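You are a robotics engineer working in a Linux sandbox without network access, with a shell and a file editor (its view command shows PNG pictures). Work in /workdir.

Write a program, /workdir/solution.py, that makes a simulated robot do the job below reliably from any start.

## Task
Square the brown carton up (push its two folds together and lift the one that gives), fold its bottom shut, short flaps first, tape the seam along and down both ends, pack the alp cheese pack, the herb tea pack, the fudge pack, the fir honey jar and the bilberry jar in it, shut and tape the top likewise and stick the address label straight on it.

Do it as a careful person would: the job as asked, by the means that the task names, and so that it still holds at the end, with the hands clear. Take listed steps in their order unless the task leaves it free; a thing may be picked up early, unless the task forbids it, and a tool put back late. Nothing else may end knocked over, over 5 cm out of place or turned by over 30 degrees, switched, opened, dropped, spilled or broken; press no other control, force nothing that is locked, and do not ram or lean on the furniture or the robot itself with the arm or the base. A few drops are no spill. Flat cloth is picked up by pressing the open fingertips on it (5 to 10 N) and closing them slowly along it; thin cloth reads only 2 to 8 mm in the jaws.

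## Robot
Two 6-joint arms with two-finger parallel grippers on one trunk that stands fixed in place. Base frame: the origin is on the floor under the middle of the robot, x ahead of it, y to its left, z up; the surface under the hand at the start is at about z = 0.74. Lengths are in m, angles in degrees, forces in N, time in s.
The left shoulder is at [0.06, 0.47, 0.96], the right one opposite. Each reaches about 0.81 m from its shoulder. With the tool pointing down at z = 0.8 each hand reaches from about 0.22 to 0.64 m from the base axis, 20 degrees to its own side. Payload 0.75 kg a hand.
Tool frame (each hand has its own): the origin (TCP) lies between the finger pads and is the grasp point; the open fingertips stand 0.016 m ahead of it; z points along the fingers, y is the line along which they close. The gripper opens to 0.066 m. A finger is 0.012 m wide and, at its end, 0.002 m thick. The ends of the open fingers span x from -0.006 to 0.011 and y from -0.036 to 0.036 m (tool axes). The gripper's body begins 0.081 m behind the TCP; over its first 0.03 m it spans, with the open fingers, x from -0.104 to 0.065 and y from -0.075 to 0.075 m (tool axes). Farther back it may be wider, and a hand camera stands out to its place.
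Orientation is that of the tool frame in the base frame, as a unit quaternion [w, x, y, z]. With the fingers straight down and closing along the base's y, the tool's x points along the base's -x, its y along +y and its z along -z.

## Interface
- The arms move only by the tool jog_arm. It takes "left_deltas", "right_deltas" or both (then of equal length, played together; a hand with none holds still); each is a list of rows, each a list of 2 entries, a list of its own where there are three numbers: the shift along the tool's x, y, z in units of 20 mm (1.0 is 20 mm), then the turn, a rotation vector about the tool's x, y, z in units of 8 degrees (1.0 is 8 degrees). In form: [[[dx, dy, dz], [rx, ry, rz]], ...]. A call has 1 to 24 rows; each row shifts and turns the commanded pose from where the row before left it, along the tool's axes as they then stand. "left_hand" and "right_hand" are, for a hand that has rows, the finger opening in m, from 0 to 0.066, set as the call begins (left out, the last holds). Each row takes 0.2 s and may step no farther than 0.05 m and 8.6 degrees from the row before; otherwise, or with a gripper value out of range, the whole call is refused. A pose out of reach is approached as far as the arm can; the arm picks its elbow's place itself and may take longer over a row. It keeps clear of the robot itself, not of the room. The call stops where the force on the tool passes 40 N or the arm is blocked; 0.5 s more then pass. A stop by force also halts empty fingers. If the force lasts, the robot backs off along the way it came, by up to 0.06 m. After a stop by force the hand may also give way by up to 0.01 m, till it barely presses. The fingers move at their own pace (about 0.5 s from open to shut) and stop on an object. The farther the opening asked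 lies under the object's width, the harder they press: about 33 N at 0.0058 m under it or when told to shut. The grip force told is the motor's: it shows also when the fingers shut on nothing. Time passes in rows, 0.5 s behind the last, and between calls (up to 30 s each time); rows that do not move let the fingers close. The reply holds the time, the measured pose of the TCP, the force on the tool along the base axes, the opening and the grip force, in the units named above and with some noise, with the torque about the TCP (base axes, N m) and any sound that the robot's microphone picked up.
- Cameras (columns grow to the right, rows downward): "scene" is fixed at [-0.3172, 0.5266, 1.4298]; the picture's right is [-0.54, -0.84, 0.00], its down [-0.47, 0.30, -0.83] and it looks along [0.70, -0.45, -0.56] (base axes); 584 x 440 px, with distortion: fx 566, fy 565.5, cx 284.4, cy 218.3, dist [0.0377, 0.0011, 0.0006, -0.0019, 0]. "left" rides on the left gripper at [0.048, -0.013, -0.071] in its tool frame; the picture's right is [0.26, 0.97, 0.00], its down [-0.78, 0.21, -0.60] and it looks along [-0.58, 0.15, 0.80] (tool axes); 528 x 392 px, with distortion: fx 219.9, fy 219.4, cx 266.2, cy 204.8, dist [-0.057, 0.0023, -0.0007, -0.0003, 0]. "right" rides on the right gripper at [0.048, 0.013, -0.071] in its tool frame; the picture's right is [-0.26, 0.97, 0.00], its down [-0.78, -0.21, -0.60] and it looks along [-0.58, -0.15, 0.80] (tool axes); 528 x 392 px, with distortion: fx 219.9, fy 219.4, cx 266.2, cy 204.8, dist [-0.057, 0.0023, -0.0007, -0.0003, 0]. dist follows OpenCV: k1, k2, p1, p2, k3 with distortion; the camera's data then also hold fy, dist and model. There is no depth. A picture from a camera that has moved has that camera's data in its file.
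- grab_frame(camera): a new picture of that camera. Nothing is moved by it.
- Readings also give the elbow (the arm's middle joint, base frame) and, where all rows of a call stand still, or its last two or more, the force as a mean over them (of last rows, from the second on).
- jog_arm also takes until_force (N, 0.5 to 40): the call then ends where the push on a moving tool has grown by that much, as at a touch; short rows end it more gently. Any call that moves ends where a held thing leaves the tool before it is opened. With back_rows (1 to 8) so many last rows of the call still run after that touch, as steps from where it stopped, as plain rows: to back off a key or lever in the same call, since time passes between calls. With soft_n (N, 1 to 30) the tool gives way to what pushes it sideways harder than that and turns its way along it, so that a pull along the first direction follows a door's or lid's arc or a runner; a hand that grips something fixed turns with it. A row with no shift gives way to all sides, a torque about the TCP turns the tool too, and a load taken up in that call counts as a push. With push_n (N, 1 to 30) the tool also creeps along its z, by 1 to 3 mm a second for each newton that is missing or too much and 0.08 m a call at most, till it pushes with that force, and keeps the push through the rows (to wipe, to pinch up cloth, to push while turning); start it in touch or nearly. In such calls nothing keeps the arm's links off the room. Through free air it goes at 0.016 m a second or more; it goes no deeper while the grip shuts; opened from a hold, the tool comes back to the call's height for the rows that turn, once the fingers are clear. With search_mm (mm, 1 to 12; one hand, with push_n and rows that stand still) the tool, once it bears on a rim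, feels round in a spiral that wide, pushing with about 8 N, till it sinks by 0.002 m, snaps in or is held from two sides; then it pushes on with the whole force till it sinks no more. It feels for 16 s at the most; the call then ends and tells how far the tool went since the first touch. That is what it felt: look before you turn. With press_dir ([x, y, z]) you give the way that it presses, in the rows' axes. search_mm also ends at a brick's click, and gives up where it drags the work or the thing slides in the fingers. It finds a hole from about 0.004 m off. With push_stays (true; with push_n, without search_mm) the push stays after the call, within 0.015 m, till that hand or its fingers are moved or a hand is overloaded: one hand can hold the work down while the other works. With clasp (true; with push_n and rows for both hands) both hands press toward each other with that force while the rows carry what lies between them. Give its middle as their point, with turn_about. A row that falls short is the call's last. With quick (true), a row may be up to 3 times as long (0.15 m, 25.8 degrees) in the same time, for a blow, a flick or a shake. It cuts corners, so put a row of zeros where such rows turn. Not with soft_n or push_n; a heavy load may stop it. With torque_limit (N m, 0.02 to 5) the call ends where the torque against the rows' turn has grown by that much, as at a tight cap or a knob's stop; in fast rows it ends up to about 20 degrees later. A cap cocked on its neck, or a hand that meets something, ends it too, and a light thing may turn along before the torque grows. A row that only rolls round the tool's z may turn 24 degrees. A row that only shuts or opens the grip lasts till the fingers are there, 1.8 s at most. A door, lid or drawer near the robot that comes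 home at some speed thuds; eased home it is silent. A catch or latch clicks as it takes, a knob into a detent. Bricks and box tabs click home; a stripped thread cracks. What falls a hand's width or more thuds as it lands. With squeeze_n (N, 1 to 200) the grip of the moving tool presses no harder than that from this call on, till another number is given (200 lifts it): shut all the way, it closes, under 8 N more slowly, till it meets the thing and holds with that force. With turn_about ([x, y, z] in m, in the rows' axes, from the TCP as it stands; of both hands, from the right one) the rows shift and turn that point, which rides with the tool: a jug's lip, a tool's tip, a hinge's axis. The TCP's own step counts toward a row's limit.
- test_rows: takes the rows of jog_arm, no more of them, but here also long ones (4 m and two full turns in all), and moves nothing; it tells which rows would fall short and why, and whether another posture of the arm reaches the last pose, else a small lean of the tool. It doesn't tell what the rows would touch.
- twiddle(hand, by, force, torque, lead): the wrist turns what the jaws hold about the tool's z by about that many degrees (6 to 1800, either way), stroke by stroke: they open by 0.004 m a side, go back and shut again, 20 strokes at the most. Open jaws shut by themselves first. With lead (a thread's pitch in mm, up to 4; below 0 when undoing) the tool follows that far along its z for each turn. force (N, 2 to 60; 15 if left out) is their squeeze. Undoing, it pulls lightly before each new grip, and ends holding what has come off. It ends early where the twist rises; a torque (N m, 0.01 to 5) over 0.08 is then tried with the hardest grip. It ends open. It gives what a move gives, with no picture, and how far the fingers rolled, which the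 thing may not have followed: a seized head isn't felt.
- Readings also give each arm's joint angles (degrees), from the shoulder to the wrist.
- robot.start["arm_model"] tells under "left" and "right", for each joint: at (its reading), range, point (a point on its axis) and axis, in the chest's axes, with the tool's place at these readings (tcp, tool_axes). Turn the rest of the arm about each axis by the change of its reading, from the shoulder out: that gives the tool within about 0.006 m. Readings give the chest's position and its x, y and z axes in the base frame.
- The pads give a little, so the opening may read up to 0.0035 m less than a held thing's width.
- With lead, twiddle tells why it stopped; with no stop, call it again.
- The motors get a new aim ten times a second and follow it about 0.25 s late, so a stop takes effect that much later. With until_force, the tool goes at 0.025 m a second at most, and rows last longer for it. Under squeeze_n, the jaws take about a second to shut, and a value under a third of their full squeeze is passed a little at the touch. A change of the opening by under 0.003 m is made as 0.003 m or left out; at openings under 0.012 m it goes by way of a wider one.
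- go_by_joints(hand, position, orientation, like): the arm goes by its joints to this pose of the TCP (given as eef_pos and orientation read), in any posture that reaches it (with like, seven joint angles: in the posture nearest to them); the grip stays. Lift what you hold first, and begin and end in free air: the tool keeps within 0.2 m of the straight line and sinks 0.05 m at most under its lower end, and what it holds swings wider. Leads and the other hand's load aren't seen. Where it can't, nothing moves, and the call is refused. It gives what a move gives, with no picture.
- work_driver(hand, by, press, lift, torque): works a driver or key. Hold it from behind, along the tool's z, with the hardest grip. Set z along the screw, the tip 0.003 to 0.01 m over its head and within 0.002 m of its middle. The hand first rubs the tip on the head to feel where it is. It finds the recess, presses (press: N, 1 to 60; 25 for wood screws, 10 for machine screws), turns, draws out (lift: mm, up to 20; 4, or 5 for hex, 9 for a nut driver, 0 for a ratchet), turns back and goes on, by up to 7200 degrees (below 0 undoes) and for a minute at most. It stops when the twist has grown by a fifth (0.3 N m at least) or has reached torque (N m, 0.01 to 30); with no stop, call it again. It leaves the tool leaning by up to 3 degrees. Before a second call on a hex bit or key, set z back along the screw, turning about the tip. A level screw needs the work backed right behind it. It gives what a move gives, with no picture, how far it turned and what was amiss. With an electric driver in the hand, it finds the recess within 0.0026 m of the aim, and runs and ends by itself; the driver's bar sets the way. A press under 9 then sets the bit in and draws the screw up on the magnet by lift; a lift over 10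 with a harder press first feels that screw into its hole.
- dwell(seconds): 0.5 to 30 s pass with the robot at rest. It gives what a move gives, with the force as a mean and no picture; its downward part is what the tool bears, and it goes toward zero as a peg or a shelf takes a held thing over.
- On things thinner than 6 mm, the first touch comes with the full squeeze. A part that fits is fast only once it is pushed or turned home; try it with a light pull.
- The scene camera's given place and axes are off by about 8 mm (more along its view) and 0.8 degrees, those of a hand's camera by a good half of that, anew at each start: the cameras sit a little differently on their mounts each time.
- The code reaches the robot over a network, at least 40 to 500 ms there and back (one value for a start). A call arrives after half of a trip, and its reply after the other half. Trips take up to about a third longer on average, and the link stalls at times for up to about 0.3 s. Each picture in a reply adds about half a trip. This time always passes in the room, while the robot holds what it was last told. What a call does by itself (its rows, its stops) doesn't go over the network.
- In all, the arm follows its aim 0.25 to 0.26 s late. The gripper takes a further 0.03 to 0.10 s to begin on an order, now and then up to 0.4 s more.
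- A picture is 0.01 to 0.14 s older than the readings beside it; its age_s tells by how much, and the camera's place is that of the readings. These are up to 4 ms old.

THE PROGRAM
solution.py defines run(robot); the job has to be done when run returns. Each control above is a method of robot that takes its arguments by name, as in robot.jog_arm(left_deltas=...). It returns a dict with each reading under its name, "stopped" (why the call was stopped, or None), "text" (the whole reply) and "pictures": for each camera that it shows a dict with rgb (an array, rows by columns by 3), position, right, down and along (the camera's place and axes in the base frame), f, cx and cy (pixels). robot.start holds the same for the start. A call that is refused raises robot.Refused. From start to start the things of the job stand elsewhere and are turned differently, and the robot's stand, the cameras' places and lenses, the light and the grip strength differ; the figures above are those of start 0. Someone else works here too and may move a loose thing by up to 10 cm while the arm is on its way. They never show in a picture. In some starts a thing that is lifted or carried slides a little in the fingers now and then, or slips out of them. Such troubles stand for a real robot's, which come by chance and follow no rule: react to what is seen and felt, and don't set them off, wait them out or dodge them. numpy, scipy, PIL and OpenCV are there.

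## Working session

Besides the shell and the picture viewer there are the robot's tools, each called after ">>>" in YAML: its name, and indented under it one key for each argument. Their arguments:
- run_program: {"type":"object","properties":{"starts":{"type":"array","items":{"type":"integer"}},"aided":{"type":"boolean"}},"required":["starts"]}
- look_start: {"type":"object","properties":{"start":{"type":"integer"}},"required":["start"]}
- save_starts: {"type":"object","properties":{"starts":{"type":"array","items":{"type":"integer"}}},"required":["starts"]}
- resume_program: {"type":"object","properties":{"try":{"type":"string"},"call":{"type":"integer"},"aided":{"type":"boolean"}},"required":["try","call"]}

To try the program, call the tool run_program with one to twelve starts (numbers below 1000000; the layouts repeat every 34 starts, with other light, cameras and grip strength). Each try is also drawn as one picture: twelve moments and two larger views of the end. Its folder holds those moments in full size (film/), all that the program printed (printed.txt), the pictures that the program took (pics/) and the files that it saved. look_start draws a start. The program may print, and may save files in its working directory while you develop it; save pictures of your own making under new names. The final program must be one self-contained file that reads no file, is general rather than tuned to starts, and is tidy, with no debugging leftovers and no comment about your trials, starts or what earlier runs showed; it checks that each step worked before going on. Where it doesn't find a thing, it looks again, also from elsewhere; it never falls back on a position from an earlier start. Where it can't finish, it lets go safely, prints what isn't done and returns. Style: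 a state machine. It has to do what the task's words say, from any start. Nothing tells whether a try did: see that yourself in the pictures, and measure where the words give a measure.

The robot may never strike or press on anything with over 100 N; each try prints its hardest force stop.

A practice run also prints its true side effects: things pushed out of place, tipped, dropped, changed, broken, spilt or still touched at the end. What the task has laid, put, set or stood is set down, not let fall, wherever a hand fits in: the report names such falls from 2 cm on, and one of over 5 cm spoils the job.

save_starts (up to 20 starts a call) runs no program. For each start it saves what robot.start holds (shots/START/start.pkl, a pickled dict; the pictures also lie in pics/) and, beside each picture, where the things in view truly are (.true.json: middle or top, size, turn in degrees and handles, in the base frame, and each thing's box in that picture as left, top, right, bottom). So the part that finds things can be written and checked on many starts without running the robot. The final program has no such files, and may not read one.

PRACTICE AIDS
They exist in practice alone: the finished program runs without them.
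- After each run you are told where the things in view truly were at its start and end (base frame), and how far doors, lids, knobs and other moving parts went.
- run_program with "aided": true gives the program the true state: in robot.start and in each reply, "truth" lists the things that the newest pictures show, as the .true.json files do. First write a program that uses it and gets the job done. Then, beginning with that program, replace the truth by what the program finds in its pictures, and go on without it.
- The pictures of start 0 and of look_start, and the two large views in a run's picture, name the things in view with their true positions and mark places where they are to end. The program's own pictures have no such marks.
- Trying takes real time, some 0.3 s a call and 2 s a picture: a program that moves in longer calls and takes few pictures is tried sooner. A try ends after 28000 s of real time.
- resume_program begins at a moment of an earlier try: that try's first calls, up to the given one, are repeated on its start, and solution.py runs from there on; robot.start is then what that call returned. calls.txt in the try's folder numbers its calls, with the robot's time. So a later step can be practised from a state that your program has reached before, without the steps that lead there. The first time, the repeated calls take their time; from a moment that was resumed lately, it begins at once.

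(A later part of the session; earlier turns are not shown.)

```bash
cd /workdir; cat src/p5_setup.py
```

```text
# ---------------------------------------------------------------- setting the carton up

PLATE = 0.18                # how far the robot's base plate reaches over the table
STANDING = HINGES[1] + FLAP
SEAM_AZIMUTH = 145
BOTTOM_PLACE, TOP_PLACE = vec(0.355, -0.06), vec(0.35, 0)
ROLLS = (0, 180)


def left_fold(flat, shear):
    """Where the left fold is pushed to as the walls rise, which keeps the right one within reach."""
    return FOLD - np.interp(shear, (54, 64, 84), (0, 0.25, 1)) * np.clip(flat[1, 3] + 0.095, 0, 0.095)


def left_at_fold(flat, shear, fold, along, lean, swing, roll):
    """The shut hand's fingertips push the left fold, and the wall just above it once that is steep."""
    axes = leaning(np.interp(shear, (30, 70), (lean, 42)), 90 + swing) @ spin(Z, roll)
    up = np.interp(shear, (42, 54, 74), (0, 0.007, 0.012))
    return flat @ at_tip(vec(along, fold + 0.002 + 0.4 * up - up * cos(shear), up), axes)


def right_at_fold(flat, shear, fold, along, swing, late_swing, roll):
    """The open hand's outer finger bears on the right fold, in the notch that opens between its two walls."""
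    axes = leaning(np.interp(shear, (20, 75), (15, 38)), np.interp(shear, (30, 90), (swing, late_swing)) - 90)
    edge = vec(along, fold - 0.24 - 0.17 * cos(shear), 0.004 + 0.17 * sin(shear))
    return flat @ at_tip(edge + OPEN / 2 * axes[:, 1] * np.sign(axes[2, 1]), axes @ spin(Z, roll))


def fold_ways(flat):
    """For either hand: its way while the carton is squared as a function of its options, those, and its opening."""
    stages = [(shear, left_fold(flat, shear)) for shear in (2, 30, 54, 64, 84, 110, 137)]
    return [(lambda *option: [left_at_fold(flat, *stage, *option) for stage in [(2, FOLD + 0.008)] + stages[:-2]],
             list(itertools.product((0, -0.025, 0.025), (35, 26, 18), (0, -20, 20), ROLLS)), 0),
            (lambda *option: [right_at_fold(flat, *stage, *option) for stage in [(0, FOLD - 0.008)] + stages],
             list(itertools.product((0, -0.018, 0.018), (0, -15, 15, -28), (0, -20), ROLLS)), OPEN)]


def outline(low, high, frame):
    """Points round the foot of a cuboid."""
    sides = np.linspace(vec(*low[:2]), vec(*high[:2]), 15)
    points = [(x, y) for x in sides[:, 0] for y in sides[[0, -1], 1]] + [(x, y) for x in sides[[0, -1], 0] for y in sides[:, 1]]
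    return carry(frame, np.c_[points, np.full(len(points), 0.005)])


def flat_outline(place):
    return outline((-STANDING, -FOLD), (STANDING, FOLD), on_table(*place))


def room(points, blocks):
    return min(block.distance(points).min() for block in blocks)


def effort(move):
    """The trouble of moving a thing over the table."""
    return 0.5 * move.any() + 8 * np.linalg.norm(move * (1, 1, 0.003))


def gun_grip(place, roll=180):
    return on_table(*place) @ pose((-0.196, 0.0345, 0.025), spin(Z, roll) @ DOWN)


class SetUp(Cell):
    """The steps that turn the flat carton into a box that stands with its bottom up."""

    gun_home = None         # where the tape gun is to be put back

    def squaring_cost(self, arm, place, blocks):
        way, options, gap = fold_ways(on_table(*place))[self.arms.index(arm)]
        return self.rate(arm, [way(*option) for option in options], blocks, gap=gap)[0].min()

    def squaring_place(self):
        """The nearest place for the flat carton at which it can be squared, once the tape gun is out of the way."""
        raised = vec(*itertools.product((-STANDING, STANDING), (-0.19, 0.23), (0.09,)))
        blocks, but_gun = self.blocks(carton=False), self.blocks(self.gun, carton=False)
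        moves = vec(*itertools.product(np.arange(-6, 15, 2) / 100, np.arange(-4, 5) / 100, range(-32, 33, 8)))
        best, least, wanted = self.flat, np.inf, min(room(flat_outline(self.flat), blocks) - 0.002, 0.004)
        for move in sorted(moves, key=effort):
            place = self.flat + move
            corners = carry(on_table(*place), raised)
            if effort(move) > least:
                break
            if (corners[:, 0].min() > PLATE + 0.012 and place[0] > self.edge + 0.06 and abs(place[2]) < 32
                    and room(corners, self.fixed) > 0.005
                    and all(room(flat_outline(self.flat + share * move), but_gun) > wanted for share in (1, 0.5))):
                cost = (effort(move) + 30 * max(wanted - room(flat_outline(place), blocks), 0)
                        + sum(self.squaring_cost(arm, place, but_gun) for arm in self.arms))
                if cost < least:
                    best, least = place, cost
        return best

    def gun_place(self, flat):
        """The nearest place for the tape gun at which it leaves room to square the carton."""
        others = self.blocks(self.gun)
        moves = vec(*itertools.product(np.arange(-8, 9, 2) / 100, np.arange(-8, 1) / 100, range(-24, 25, 8)))
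        free = self.squaring_cost(self.right, flat, self.blocks(self.gun, carton=False))
        best, least = self.gun.place, np.inf
        for move in sorted(moves, key=effort):
            if effort(move) > least:
                break
            gun = replace(self.gun, place=self.gun.moved(move))
            foot = placed(gun.frame, GUN)[:, 0] * (1, 1, 0) + (TABLE + 0.005) * Z
            if move.any() and (room(np.vstack([foot, carry(gun.frame, [0.015 * X])]), others) < 0.012
                               or foot[:, 0].min() < max(PLATE + 0.01, self.edge - 0.03)
                               or room(flat_outline(flat), gun.blocks) < 0.01):
                continue
            cost = effort(move) + self.squaring_cost(self.right, flat, gun.blocks + others[:-1]) - free
            if cost < least and self.in_reach(gun.place):
                best, least = gun.place, cost
        return best

    def in_reach(self, gun_place):
        """Whether the wrist turns far enough to take the tape gun there as it is held for taping."""
        q, margin = self.right.joints(gun_grip(gun_place))
        return margin > 3 and q[5] < 0

    def take_gun(self, roll):
        gun = self.gun
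        self.find_thing(gun, 0.26, self.right)
        self.approach({self.right: gun_grip(gun.place, roll)}, {self.right: 0.055}, {self.right: 0.09 * Z},
                      lambda: self.confirm_thing(gun))
        self.body.grip(self.right, 0)
        if not 0.013 < self.body.opening(self.right) < 0.027:
            raise Trouble("the tape gun's handle is not in the hand")

    def leave_gun(self):
        self.body.grip(self.right, 0.055)
        self.body.move({self.right: shifted(self.right.target, 0.09 * Z)})

    def drag_flat(self, place):
        """Presses the open fingertips on the flat carton and draws it to a place."""
        starts, ends = {}, {}
        for arm in self.arms:
            def way(along, across, roll):
                hand = at_tip(vec(along, -across * arm.mirror, 0.017), spin(Z, roll) @ DOWN)
                return [on_table(*at) @ hand for at in (self.flat, place + 0.12 * (place - self.flat))]

            options = itertools.product((0.02, -0.03, -0.09), (0.11, 0.15), (0, -60 * arm.mirror))
            starts[arm], ends[arm] = way(*self.choose(arm, way, options, self.blocks(carton=False),
                                                      lambda along, *_: 3 * abs(along), gap=0.04))
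        self.approach(starts, {arm: 0.04 for arm in self.arms}, {arm: 0.05 * Z for arm in self.arms}, self.confirm_carton)
        gone = self.body.feel({arm: -Z for arm in self.arms}, 0.02)
        self.body.stay(*self.arms, push={arm: -10 * Z for arm in self.arms})
        self.body.move({arm: shifted(ends[arm], gone[arm]) for arm in self.arms}, step=0.006, turn=1.5)
        self.body.move({arm: shifted(arm.where, 0.05 * Z) for arm in self.arms}, push={arm: 0 * Z for arm in self.arms})
        self.flat = place

    def make_room(self):
        """Shifts the tape gun and the flat carton where they would be in the way of squaring."""
        if self.gun_home is None:
            self.gun_home = next((place for place in (self.gun.moved(vec(0, 0, -turn)) for turn in range(0, 25, 2))
                                  if self.in_reach(place)), self.gun.place)
        place = self.squaring_place()
        aside = self.gun_place(place)
        if (aside != self.gun.place).any():
            self.take_gun(0)
            self.body.move({self.right: gun_grip(aside, 0)}, step=0.008, turn=2.5)
            self.gun.place = aside
            self.leave_gun()
            self.find_thing(self.gun, 0.26, self.right)
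        for _ in range(2):
            if np.any(np.abs(place - self.flat) > (0.009, 0.009, 4)):
                self.drag_flat(place)
                self.find_lying()

    def square(self):
        """Pushes the folds together and lifts the right one till the walls stand, then sets their creases."""
        body, left, right = self.body, self.left, self.right
        self.find_lying()
        opened = self.carton.shear if self.carton else 2
        if opened > 72:
            return
        flat, blocks, options = on_table(*self.flat), self.blocks(carton=False), {}
        for arm, (way, choices, gap) in zip(self.arms, fold_ways(flat)):
            liked = np.r_[options.get(left, choices[0])[0], choices[0][1:3]]
            options[arm] = self.choose(arm, way, choices, blocks,
                                       lambda *option: np.abs(option[:3] - liked) @ (12, 0.01, 0.005), gap=gap)
        inward = {arm: arm.mirror * flat[:3, 1] for arm in self.arms}
        errors = {arm: 0 * Z for arm in self.arms}
        say(options.values())

        def hands(shear, out=0.0, up=(0, 0)):
            fold = FOLD + left_fold(flat, shear) - left_fold(flat, opened)
            return {arm: shifted(way(flat, shear, fold, *options[arm]), errors[arm] - out * inward[arm] + lift * Z)
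                    for arm, way, lift in zip(self.arms, (left_at_fold, right_at_fold), up)}

        def squeeze(force, shear=0):
            return {left: (force + 2 * (shear > 54)) * inward[left] - 2 * Z,
                    right: force * (cos(0.41 * shear) * inward[right] - sin(0.41 * shear) * Z)}

        def touch(higher):
            body.move(hands(opened, 0.008, (0, higher)), step=0.004, rest=2, push=squeeze(0))
            body.trim(right)
            body.move(hands(opened, 0, (0, higher)), rows=4, rest=2, push=squeeze(7 if opened < 15 else 3, opened))
            ahead = {arm: (arm.where - arm.target)[:3, 3] @ inward[arm] for arm in self.arms}
            say('ahead', *ahead.values(), right.tip)
            if sum(ahead.values()) > 0.01:
                return False
            for arm in self.arms:
                errors[arm] += np.clip(ahead[arm], -0.008, 0.008) * inward[arm]
            return True

        def gives(higher):
            if not touch(higher):
                return False
            body.move(hands(opened, 0, (0, higher + 0.01)), step=0.004, push=squeeze(9))
            body.stay(left, right, rows=2, rest=2, push=squeeze(14))
            for shear, force in (15, 12), (30, 8):
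                body.move(hands(shear), step=0.012, rest=2, push=squeeze(force, shear))
            lag = sum((arm.target - arm.where)[:3, 3] @ inward[arm] for arm in self.arms)
            say('lag', round(lag, 4), wall())
            if lag < -0.014:
                raise Trouble("a finger slipped off its fold")
            if lag > 0.007:
                body.move(hands(opened), step=0.012, push=squeeze(5))
                body.move(hands(opened, 0.008), rows=3, push=squeeze(0))
            return lag <= 0.007

        starts = hands(opened, 0.008, (0.003, -0.007 if opened == 2 else 0))
        self.approach(starts, {left: 0, right: OPEN}, {arm: -0.07 * starts[arm][:3, 2] for arm in self.arms},
                      self.confirm_carton, 0.012)
        if opened == 2:
            for arm, gone in body.feel({left: -Z, right: -Z}, 0.016).items():
                errors[arm] += gone + 0.003 * Z
            say('table', *errors.values())
            if max(errors[left][2], errors[right][2]) > 0.0055:
                raise Trouble("a finger came down on the carton")
        if opened >= 15:
            touch(0)
        elif not any(gives(higher) for higher in (-0.002, -0.005, 0, -0.003)):
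            raise Trouble("the folds do not give")
        for shear, force in (42, 6), (54, 4), (64, 4), (74, 3), (84, 3):
            if shear > opened:
                body.move(hands(shear), step=0.012, rest=0, push=squeeze(force, shear))
        body.stay(left, right, rows=3, push={left: 0 * Z, right: inward[right] - 6 * Z})
        body.move({left: shifted(left.target, 0.05 * Z - 0.03 * inward[left])})
        centre = carry(flat, (FOLD - 0.12 + left_fold(flat, 90) - left_fold(flat, opened)) * Y)
        self.carton = Carton(lying((*centre[:2], self.flat[2]), 90))
        self.travel({left: RESTING})
        self.bend_walls(lambda shear: hands(shear)[right], 84, 137, 24)

    def bend_walls(self, hand, start, extreme, hold):
        """Leads the top corner on past square and keeps it there for some rows, while the creases take a set."""
        self.body.move({self.right: [hand(shear) for shear in np.linspace(start, extreme, 5)[1:]]}, step=0.012,
                       rest=hold, push={self.right: -6 * Z})
        back = [shifted(hand(90 + share * (extreme - 90)), up * Z)
                for share, up in ((0.68, 0.001), (0.35, 0.003), (0.05, 0.012), (-0.15, 0.04))]
        self.body.move({self.right: back}, step=0.015, push={self.right: 0 * Z})

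    def true_up(self):
        """Bends the walls again, one way or the other, till they stand square by themselves."""
        right = self.right
        for hold in 40, 80, 0:
            self.find_lying()
            opened, flat = self.carton.shear if self.carton else 0, on_table(*self.flat)
            if opened < 72:
                return "square"
            if abs(opened - 92) < (3.5 if hold else 6):
                return
            if not hold:
                raise Trouble("the walls do not stay square")
            extreme = 137 if opened < 90 else 50

            def hand(shear, *option):
                return right_at_fold(flat, shear, FOLD + 0.008, *option) @ pose(-0.003 * Z)

            option = self.choose(right, lambda *option: [hand(shear, *option) for shear in np.linspace(opened, extreme, 4)],
                                 fold_ways(flat)[1][1], self.blocks(carton=False), lambda along, *_: 20 * abs(along), gap=OPEN)
            self.travel({self.left: RESTING})
            self.approach({right: shifted(hand(opened, *option), 0.005 * Z)}, {right: OPEN}, {right: 0.04 * Z}, self.confirm_carton)
            self.body.move({right: hand(opened, *option)}, rows=4, push={right: -6 * Z})
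            self.bend_walls(lambda shear: hand(shear, *option), opened, extreme, hold)
            self.carton.shear = 90

    def work_place(self, wanted):
        """Where the carton is to stand: near the point wanted, and clear of everything else."""
        blocks = self.blocks(carton=False) + replace(self.gun, place=self.gun_home).blocks

        def cost(place):
            foot = outline((-HALF_LENGTH, -HALF_WIDTH), (HALF_LENGTH, HALF_WIDTH), on_table(*place))
            return (np.linalg.norm((place[:2] - wanted) * (1.5, 1)) + 3 * max(0.035 - room(foot, blocks), 0)
                    + 9 * max(self.edge + 0.085 - place[0], 0))

        return min(vec(*itertools.product(np.arange(34, 44) / 100, np.arange(-9, 11) / 100, [SEAM_AZIMUTH])), key=cost)

    def carry_carton(self, frames):
        """Takes the carton by its flap at +y, leads it through some frames and sets it down in the last of them."""
        body, left = self.body, self.left

        def way(slant, along, roll):
            grip = pose((along, HALF_WIDTH, HINGES[1] + 0.072), spin(Y, slant) @ axes_from(-Z, Y) @ spin(Z, roll))
            return [frames[0] @ grip @ pose(-0.05 * Z)] + [frame @ grip for frame in frames]

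        self.travel({self.right: RESTING})
        options = itertools.product(range(-48, 49, 12), (0,), ROLLS)
        poses = way(*self.choose(left, way, options, self.blocks(carton=False), lambda slant, *_: abs(slant) / 100,
                                 gap=0.04, other=self.right.balls(RESTING)))
        self.approach({left: poses[1]}, {left: 0.04}, {left: (poses[0] - poses[1])[:3, 3]}, self.confirm_carton)
        body.grip(left, 0)
        if not 0.0005 < body.opening(left) < 0.006:
            raise Trouble("the flap is not in the hand")
        body.move({left: poses[2:4]}, step=0.015, turn=4, rest=0, push={left: 1.5 * Z})
        body.move({left: poses[4:-1]}, step=0.015, turn=4, rest=3)
        body.move({left: shifted(poses[-1], 0.003 * Z)}, step=0.006, rest=2, push={left: 0 * Z})
        body.grip(left, 0.03)
        body.move({left: shifted(left.target @ pose(-0.06 * Z), 0.02 * Z)}, step=0.015)

    def stand_up(self):
        """Takes the lying carton by its uppermost bottom flap and stands it on its other end."""
        start, goal = self.carton.frame, self.work_place(BOTTOM_PLACE)
        yaw = azimuth(-start[:3, 2])
        stages = [(0, 0, 0, 0), (15, 0.1, 0, 0.01), (28, 0.2, 0.07, 0.02), (40, 0.3, 0.15, 0.03), (53, 0.42, 0.3, 0.04),
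                  (65, 0.55, 0.45, 0.05), (85, 0.8, 0.8, 0.045), (90, 1, 1, 0.035), (90, 1, 1, 0)]
        self.carry_carton([pose((*(start[:2, 3] + moved * (goal[:2] - start[:2, 3])),
                                 TABLE + lift + STANDING * sin(pitch) + (HALF_WIDTH + BOARD / 2) * cos(pitch)),
                                spin(Z, yaw + turned * (goal[2] - 90 - yaw)) @ spin(Y, pitch) @ LYING)
                           for pitch, moved, turned, lift in stages])
        self.carton = Carton(on_table(*goal) @ pose(STANDING * Z), self.carton.shear)
```

```bash
cd /workdir; cat src/p6_shut.py; cat tools/log.sh tools/mk.sh tools/off.py
```

```text
# ---------------------------------------------------------------- shutting and taping

END = HALF_LENGTH + BOARD / 2
TOP = HINGES[1] + BOARD
GUN_DROOP = 46              # the gun turns in the jaws by its own weight, till its handle meets the palm
GUN_BALLS = vec((0, 0, 0.014, 0.016), (0, 0, 0.044, 0.016), (-0.03, 0.015, 0.029, 0.033), (-0.065, 0.03, 0.029, 0.033),
                *[(*(ROLL + 0.025 * heading(a))[:2], 0.029, 0.037) for a in (0, 90, 180, 270)],
                (-0.17, 0.035, 0.015, 0.02), (-0.17, 0.06, 0.015, 0.02))


def fingertip_on(point, normal, axes):
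    """The pose in which the shut fingertips just touch a board whose middle plane passes through a point."""
    return at_tip(point + (BOARD / 2 + np.abs(normal @ axes[:, :2]) @ (0.006, 0.002)) * normal, axes)


def gun_in_hand(droop=GUN_DROOP, shift=(0, 0, 0)):
    grip = np.linalg.inv(on_table(0, 0, 0)) @ gun_grip((0, 0, 0))
    return pose(vec(0.002, 0, 0.006) + shift, spin(Y, -droop)) @ np.linalg.inv(grip)


def gun_arc(place):
    """The hand's way up from the lying tape gun, round its nose while that still rests on the table."""
    return [shifted(gun_grip(place), ahead * heading(place[2]) + up * Z)
            for ahead, up in ((0, 0), (0.003, 0.03), (0.02, 0.09), (0.05, 0.15), (0.05, 0.25))]


def roller_at(carton, along, up, tilt):
    """The gun's frame with its roller over the seam, up above the carton's top, and its handle tilted ahead."""
    return carton.frame @ pose((along, 0, TOP + up), spin(Y, tilt) @ np.column_stack([-Z, -X, Y])) @ pose(-ROLLER)


class Shut(SetUp):
    """The steps that fold the flaps at the carton's upper end and tape them down."""

    packed = False
    swerve = 0.0            # how far beside the seam the roller is aimed, so that it runs on it

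    def inspect(self, shift=0.012, flaps=6):
        self.find_carton(self.look_round(self.carton.frame[:3, 3] + 0.04 * Z), shift, 400 * shift, 4, flaps)

    def push_flaps(self, flaps, stages, force, hold):
        """Pushes two facing flaps in at once, so that the pushes cancel, and holds them while their creases set.

        stages holds the flaps' angles on the way, each with the radius at which they are pushed.
        """
        carton, body = self.carton, self.body

        def hand(arm, angle, radius, along, lean, swing, roll):
            axes = leaning(lean, azimuth(arm.shoulder - carton.frame[:3, 3]) + swing) @ spin(Z, roll)
            return fingertip_on(carton.on_flap(flaps[arm], angle, radius, along), carton.normal(flaps[arm], angle), axes)

        def ranking(arm):
            others = [block for k, block in enumerate(carton.panel_blocks[:8]) if k != 4 + flaps[arm]]
            options = itertools.product((0, -0.025, 0.025), (8, 18, 28, 38), (-50, -25, 0, 25, 50), range(0, 360, 45))
            return self.ranked(arm, lambda *option: [shifted(hand(arm, *stages[0], *option), 0.04 * Z)]
                               + [hand(arm, *stage, *option) for stage in stages[::3]], options,
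                               self.blocks(carton=False) + others, lambda along, lean, *_: 4 * abs(along) + lean / 100, gap=0)

        chosen = self.choose_pair(*map(ranking, self.arms), 0, lambda left, right: 25 * abs(left[0] - right[0]))
        ways = {arm: [hand(arm, *stage, *option) for stage in stages] for arm, option in chosen.items()}
        self.approach({arm: shifted(way[0], 0.015 * carton.normal(flaps[arm], stages[0][0])) for arm, way in ways.items()},
                      dict.fromkeys(ways, 0), dict.fromkeys(ways, 0.04 * Z), self.confirm_carton)
        body.move({arm: way[:-2] for arm, way in ways.items()}, step=0.01, rest=0)
        body.move({arm: way[-2:] for arm, way in ways.items()}, step=0.01, rest=hold,
                  push={arm: -force * carton.normal(flaps[arm], stages[-1][0]) for arm in ways})
        say('held', true_box(), [((a.where - a.target)[:3, 3] * 1000).round() for a in self.arms])
        body.move({arm: way[-2:3:-1] for arm, way in ways.items()}, step=0.015, rest=0, push=dict.fromkeys(ways, 0 * Z))
        body.move({arm: shifted(arm.target, 0.05 * Z) for arm in ways})

    def fold_short_flaps(self):
        self.inspect(0.025)
        for deepest, hold in ((130, 40), (133, 90), (None, 0)) if self.packed else ((146, 40), (150, 70), (None, 0)):
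            angles = self.carton.upper[::2]
            if min(angles) > (84.5 if deepest else 82):
                return
            if deepest is None:
                raise Trouble("the short flaps don't stay down")
            stages = [(angle, np.interp(angle, (90, 115), (0.06, 0.042))) for angle in np.linspace(min(angles) - 4, deepest, 10)]
            self.push_flaps({self.left: 0, self.right: 2}, stages, 2, hold)
            self.carton.upper[::2], self.carton.shear = 88, 90
            self.inspect(flaps=(8, 5, 8, 5))

    def fold_long_flaps(self):
        self.inspect()
        for hold in 30, 60, 0:
            angles = self.carton.upper[1::2]
            if min(angles) > (54 if hold else 48):
                return
            if not hold:
                raise Trouble("the long flaps don't stay down")
            stages = [(angle, np.interp(angle, (-40, 0), (0.08, 0.055))) for angle in np.linspace(min(angles) - 4, 91, 10)]
            self.push_flaps({self.left: 3, self.right: 1}, stages, 7, hold)
            self.carton.upper[:] = 90, 60, 90, 60
            self.inspect(flaps=(1, 8, 1, 8))

    def hold_gun(self, held):
        """Notes how the tape gun sits in the right hand, or that it has left it."""
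        right, self.held = self.right, held
        right.load = NO_LOAD if held is None else np.c_[carry(held, GUN_BALLS[:, :3]), GUN_BALLS[:, 3]]
        right.push_point = FINGERTIP * Z if held is None else carry(held, ROLLER)

    def fetch_gun(self):
        self.take_gun(180)
        self.loose.remove(self.gun)
        self.hold_gun(gun_in_hand())
        self.body.move({self.right: gun_arc(self.gun.place)[1:]}, step=0.015, rest=5)

    def return_gun(self):
        right, arc = self.right, gun_arc(self.gun_home)
        self.travel({right: arc[-1]}, max_tilt=75)
        self.body.move({right: arc[-2::-1]}, step=0.01, rest=3)
        self.hold_gun(None)
        self.gun.place = self.gun_home
        self.loose.append(self.gun)
        self.leave_gun()

    def roller(self, along, up, tilt):
        return shifted(roller_at(self.carton, along, up, tilt), self.swerve * self.carton.frame[:3, 1]) @ np.linalg.inv(self.held)

    def sight_gun(self):
        """Sees the tape gun and the carton together, so that the roller comes down right on the seam."""
        point, seam = carry(self.carton.frame, (-0.14, 0, 0.08)), azimuth(self.carton.frame[:3, 0])
        views = self.look(point, 0.3, {self.left: seam - vec(90, 75, 60)}, elevations=(40, 50, 60))
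        views += self.look(point, 0.3, {self.left: seam - vec(20, 0, -15)}, elevations=(40, 50, 60))[:1]
        self.find_carton(views, 0.006, 3, 1, (1, 4, 1, 4))

        def held(values):
            return nudge(values[3:]) @ gun_in_hand(values[0], (values[1], 0, values[2]))

        result = fit(views, lambda values: placed(self.right.where @ held(values), GUN), "anything",
                     np.r_[GUN_DROOP, np.zeros(8)], (6, 0.012, 0.006, 0.002, 0.002, 0.002, 1, 1, 1), 0.03,
                     hiders=np.concatenate([self.carton.shape, self.hiders(self.gun)]))
        say('gun', result.values, round(result.support, 2), result.marks, true_gun(self))
        if result.support < 0.15:
            raise Trouble("the tape gun does not show in the hand")
        self.hold_gun(held(result.values))

    def press_down(self, hands, gap, force, rollers):
        """The left hand comes down on the carton's top in the easiest of some poses, given in the carton's frame.

        rollers are stages that the tape gun goes through meanwhile.
        """
        left, frame = self.left, self.carton.frame
        other = self.right.balls(self.right.joints([self.roller(*stage) for stage in rollers])[0])
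        other = other[0].reshape(1, -1, 3), np.tile(other[1], len(rollers))
        goal = frame @ self.choose(left, lambda hand: [shifted(frame @ hand, 0.06 * Z), frame @ hand], zip(hands),
                                   self.blocks(carton=False), gap=gap, other=other)[0]
        self.approach({left: shifted(goal, 0.008 * Z)}, {left: gap}, {left: 0.06 * Z}, step=0.01)
        self.body.move({left: shifted(goal, 0.003 * Z)}, rows=4, rest=2, push={left: -force * Z})

    def lift_left(self):
        left = self.left
        self.body.move({left: shifted(left.where, 0.02 * Z) @ pose(-0.04 * Z)}, step=0.01, push={left: 0 * Z})

    def roll(self, stages, force, step=0.006, rest=1):
        """Leads the roller through stages (along, up, tilt), pushing along and up with the two forces given."""
        right, axes = self.right, self.carton.frame[:3, :3]
        self.body.move({right: [self.roller(*stage) for stage in stages]}, step=step, turn=3, rest=rest,
                       push={right: axes @ (force[0], 0, force[1])})
        aside = within(self.carton.frame, carry(right.where, right.push_point))[1]
        self.swerve = np.clip(self.swerve - 0.6 * aside, -0.015, 0.015)
        heard = self.body.sounds[:]; self.body.sounds.clear(); self.snap('scene'); say(np.round(stages[-1], 3), true_gun(self), heard)

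    def tape(self):
        """Holds the long flaps down and draws the tape up the far end, along the seam and down the near end."""
        body, left, right = self.body, self.left, self.right
        wall, top = END + ROLLER_RADIUS, ROLLER_RADIUS
        if self.held is None:
            self.fetch_gun()
        self.swerve = 0.0
        self.travel({right: self.roller(-wall - 0.04, -0.02, 0)}, max_tilt=75)
        self.sight_gun()
        self.press_down([at_tip(vec(0.08, 0, TOP), axes_from(-Z - lean * X, Y) @ spin(Z, roll))
                         for lean in (0.55, 0.4) for roll in ROLLS], OPEN, 11, [(-0.045, top, 8)])
        self.roll([(-wall - 0.012, -0.05, -3)], (0, 0), 0.012)
        body.trim(right)
        self.roll([(-wall, -0.05, -3)], (3, 0), 0.003, 3)
        self.roll([(-wall, -0.002, 0)], (3, 0))
        self.roll([(-END - top * cos(a), top * sin(a), a / 15) for a in (30, 60, 90)], (0, -4), 0.003)
        self.roll([(-0.085, top, 8)], (0, -5))
        self.roll([(-0.045, top, 8)], (0, -5))
        self.lift_left()
        self.carton.upper[:] = 90
        self.press_down([at_tip(vec(0, -0.066, TOP), leaning(lean, toward) @ spin(Z, roll))
                         for lean, toward in ((42, -65), (48, -75)) for roll in ROLLS], 0, 11,
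                        [(-0.045, top, 8), (0.02, top, 20), (0.07, top, 32)])
        for along, tilt in (0.02, 20), (0.07, 32), (END - 0.004, 48):
            self.roll([(along, top, tilt)], (0, -5))
        self.roll([(END + 0.007, top + 0.003, 54), (wall + 0.002, top + 0.002, 58), (wall + 0.006, 0.007, 62),
                   (wall + 0.003, 0, 66)], (0, 0), 0.004)
        self.roll([(wall, -0.01, 66)], (-3, 0), 0.004)
        self.roll([(wall, -0.035, 66)], (-3, 0), 0.005)
        self.roll([(wall, -0.06, 66)], (-3, 0), 0.005)
        mark(self)
#!/bin/bash
# usage: log.sh [run-number] [tail lines]
cd /workdir; n=${1:-$(ls runs | tail -1 | cut -c1-3)}; [ "$n" = "-" ] && n=$(ls runs | tail -1 | cut -c1-3)
for d in runs/${n}_*; do echo "## $d"; grep -v '^\s*$' $d/printed.txt | tail -${2:-40} | cut -c1-${3:-230}; done
#!/bin/bash
cd /workdir; cat src/p[0-9]_*.py src/dev.py exp/$1.py > solution.py; python3 -m pyflakes solution.py 2>/dev/null | grep -v -e 'imported but unused' -e 'redefinition' | head; python3 -c "import ast;ast.parse(open('solution.py').read())"
"""offline access to a run's pictures"""
import sys,glob,json,pickle,time,os
exec(''.join(open(f).read() for f in sorted(glob.glob('/workdir/src/p[0-9]_*.py'))))
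np.set_printoptions(precision=3,suppress=True,linewidth=220)
def rawpic(f):
    d=json.load(open(f[:-4]+'.json')); d['rgb']=cv2.imread(f)[...,::-1].copy(); return d
class Rig:
    def __init__(s,run):
        s.dir=f'/workdir/runs/{run}'; s.shots=pickle.load(open(s.dir+'/shots.pkl','rb'))
        files=sorted((f for f in glob.glob(s.dir+'/pics/*.png') if not os.path.basename(f).startswith('000_')),key=lambda f:int(os.path.basename(f).split('_')[0]))
        s.files=files[len(files)-len(s.shots):]
        s.arms=[Arm('left'),Arm('right')]; s.cams=[Camera('left',s.arms[0]),Camera('right',s.arms[1]),Camera('scene')]
        s.truth={t['name']:t for e in s.shots for t in e['truth'] or []}
    def view(s,k):
        e=s.shots[k]
        for a,q,l in zip(s.arms,e['read'],e['load']): a.read=q; a.load=l
        v=View([c for c in s.cams if c.name==e['cam']][0],rawpic(s.files[k]),s.arms,e['gap']); v.truth={t['name']:t for t in e['truth'] or []}; v.n=e['n']; return v
def flat_true(T):
    c=T['brown carton']; a=c['yaw']+90; return np.r_[(vec(*c['centre'])-0.085*heading(a+90))[:2],a]
def draw(v,shapes,colour=None,col=(255,0,255)):
    im=v.rgb[...,::-1].copy()
    if colour: im=(im*(0.35+0.65*v.likeness(colour)[...,None])).astype(np.uint8)
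    im[(v.open==0)&(np.indices(v.open.shape).sum(0)%4==0)]=(160,60,0)
    for sh in shapes:
        f,p,w=rim_marks(sh,0.006); loc=placed(np.linalg.inv(v.frame()),sh); P=np.einsum('nk,nkj->nj',p,loc[f]); u=v.pixels(P)
        ok=(P[:,2]>0.02)&(first_hit(loc,v.rays(u))>P[:,2]-0.006)
        for x,y in u[ok]:
            if 0<=x<im.shape[1]-1 and 0<=y<im.shape[0]-1: cv2.circle(im,(int(round(x*8)),int(round(y*8))),7,col,-1,cv2.LINE_AA,3)
    return im
def sheet(ims,cols,scale=0.6,name='/workdir/tmp/m.png'):
    w,h=int(528*scale),int(392*scale); ims=[cv2.resize(i,(w,h),interpolation=cv2.INTER_AREA) for i in ims]; ims+=[ims[0]*0]*(-len(ims)%cols)
    cv2.imwrite(name,np.vstack([np.hstack(ims[i:i+cols]) for i in range(0,len(ims),cols)]))
def survey(st):
    cal=pickle.load(open('/workdir/tmp/cal.pkl','rb'))[st]; r=Rig(f'044_start{st}')
    for a,o in zip(r.arms,cal[0]): a.offsets=o
    for c,(k,t) in zip(r.cams,cal[1]): c.correction,c.table_colour=k,t
    r.V=[r.view(k) for k in range(len(r.shots))]; r.flat=cal[2]; r.fix=on_table(*cal[2])@np.linalg.inv(on_table(*flat_true(r.truth))); return r
def crop(v,shapes,centre,size=0.2,out=380,colour=None):
    loc=within(v.frame(),centre); u=v.pixels(loc); k=out/(2*size*v.focus[0]/np.linalg.norm(loc)); M=np.array([[k,0,out/2-k*u[0]],[0,k,out/2-k*u[1]]])
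    im=v.rgb[...,::-1]
    if colour: im=(im*(0.35+0.65*v.likeness(colour)[...,None])).astype(np.uint8)
    im=cv2.warpAffine(np.ascontiguousarray(im),M,(out,out),flags=cv2.INTER_CUBIC)
    for sh in shapes:
        f,p,w=rim_marks(sh,size/35); L=placed(np.linalg.inv(v.frame()),sh); P=np.einsum('nk,nkj->nj',p,L[f]); q=v.pixels(P)
        ok=(P[:,2]>0.02)&(first_hit(L,v.rays(q))>P[:,2]-0.004)
        for x,y in np.clip(q[ok]*k+M[:,2],-99,9999): cv2.circle(im,(int(x*8),int(y*8)),7,(255,255,0),-1,cv2.LINE_AA,3)
    return im
def tiles(ims,cols,name='/workdir/tmp/m.png'):
    ims=list(ims)+[ims[0]*0]*(-len(ims)%cols); cv2.imwrite(name,np.vstack([np.hstack(ims[i:i+cols]) for i in range(0,len(ims),cols)]))
def nearest(V,p,n):
    def cost(v):
        loc=within(v.frame(),p); return np.linalg.norm(loc)/v.focus[0]*220+9*(v.sample(v.open,v.pixels(loc)[None])[0]<.9 or loc[2]<0)+0.2*np.linalg.norm(loc[:2])/np.linalg.norm(loc)
    return sorted(V,key=cost)[:n]
import types
def fake(st,cls):
    sys.path.insert(0,'/workdir/tools'); import layouts as LY
    T=LY.layout(st); c=cls(types.SimpleNamespace(start=pickle.load(open(f'/workdir/shots/{st}/start.pkl','rb'))))
    o,_,_,a=LY.carton(T); c.flat=np.r_[o,a]; c.loose=[]; c.missing=[]
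    for g in c.goods+[c.gun,c.label]:
        t=T.get(g.name if g is not c.gun else 'red tape gun')
        if not t: c.missing.append(g.name); continue
        F=on_table(*t['centre'][:2],t['yaw']+90*(g is c.label))
        if g is c.gun: F=F@pose((0.141,-0.051,0))
        g.place=np.r_[F[:2,3],wrap(azimuth(F[:3,0]))]; c.loose.append(g)
    foot=T['leaflet']['centre'][0]-0.115 if 'leaflet' in T else 0.66
    c.edge=foot-0.42; c.fixed=[Block.spanning((0,-0.36,-0.1),(0.2,0.36,0.31),pose((foot-0.01,0,TABLE),spin(Y,22)))]
    for a in c.arms: a.aim=RESTING.copy()
    return c
class _Load(pickle.Unpickler):
    def persistent_load(s,name): return None if name=='tap' else globals()[name]
def snap(run,n): return _Load(open(f'/workdir/runs/{run}/snap_{n}.pkl','rb')).load()
def say(*a): print(' '.join(' '.join(map(str,a)).split()).replace('[ ','[').replace('. ',' ').replace('.]',']'))
def rig(run):
    r=Rig(run); ex=pickle.load(open(r.dir+'/extra.pkl','rb'))
    for a,o in zip(r.arms,ex['offsets']): a.offsets=o
    for c,(k,t) in zip(r.cams,ex['cams']): c.correction,c.table_colour=k,t
    r.fits=ex['fits']; r.upto=lambda n,k=3:[r.view(i) for i in [i for i,e in enumerate(r.shots) if e['n']<=n][-k:]]; return r
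```

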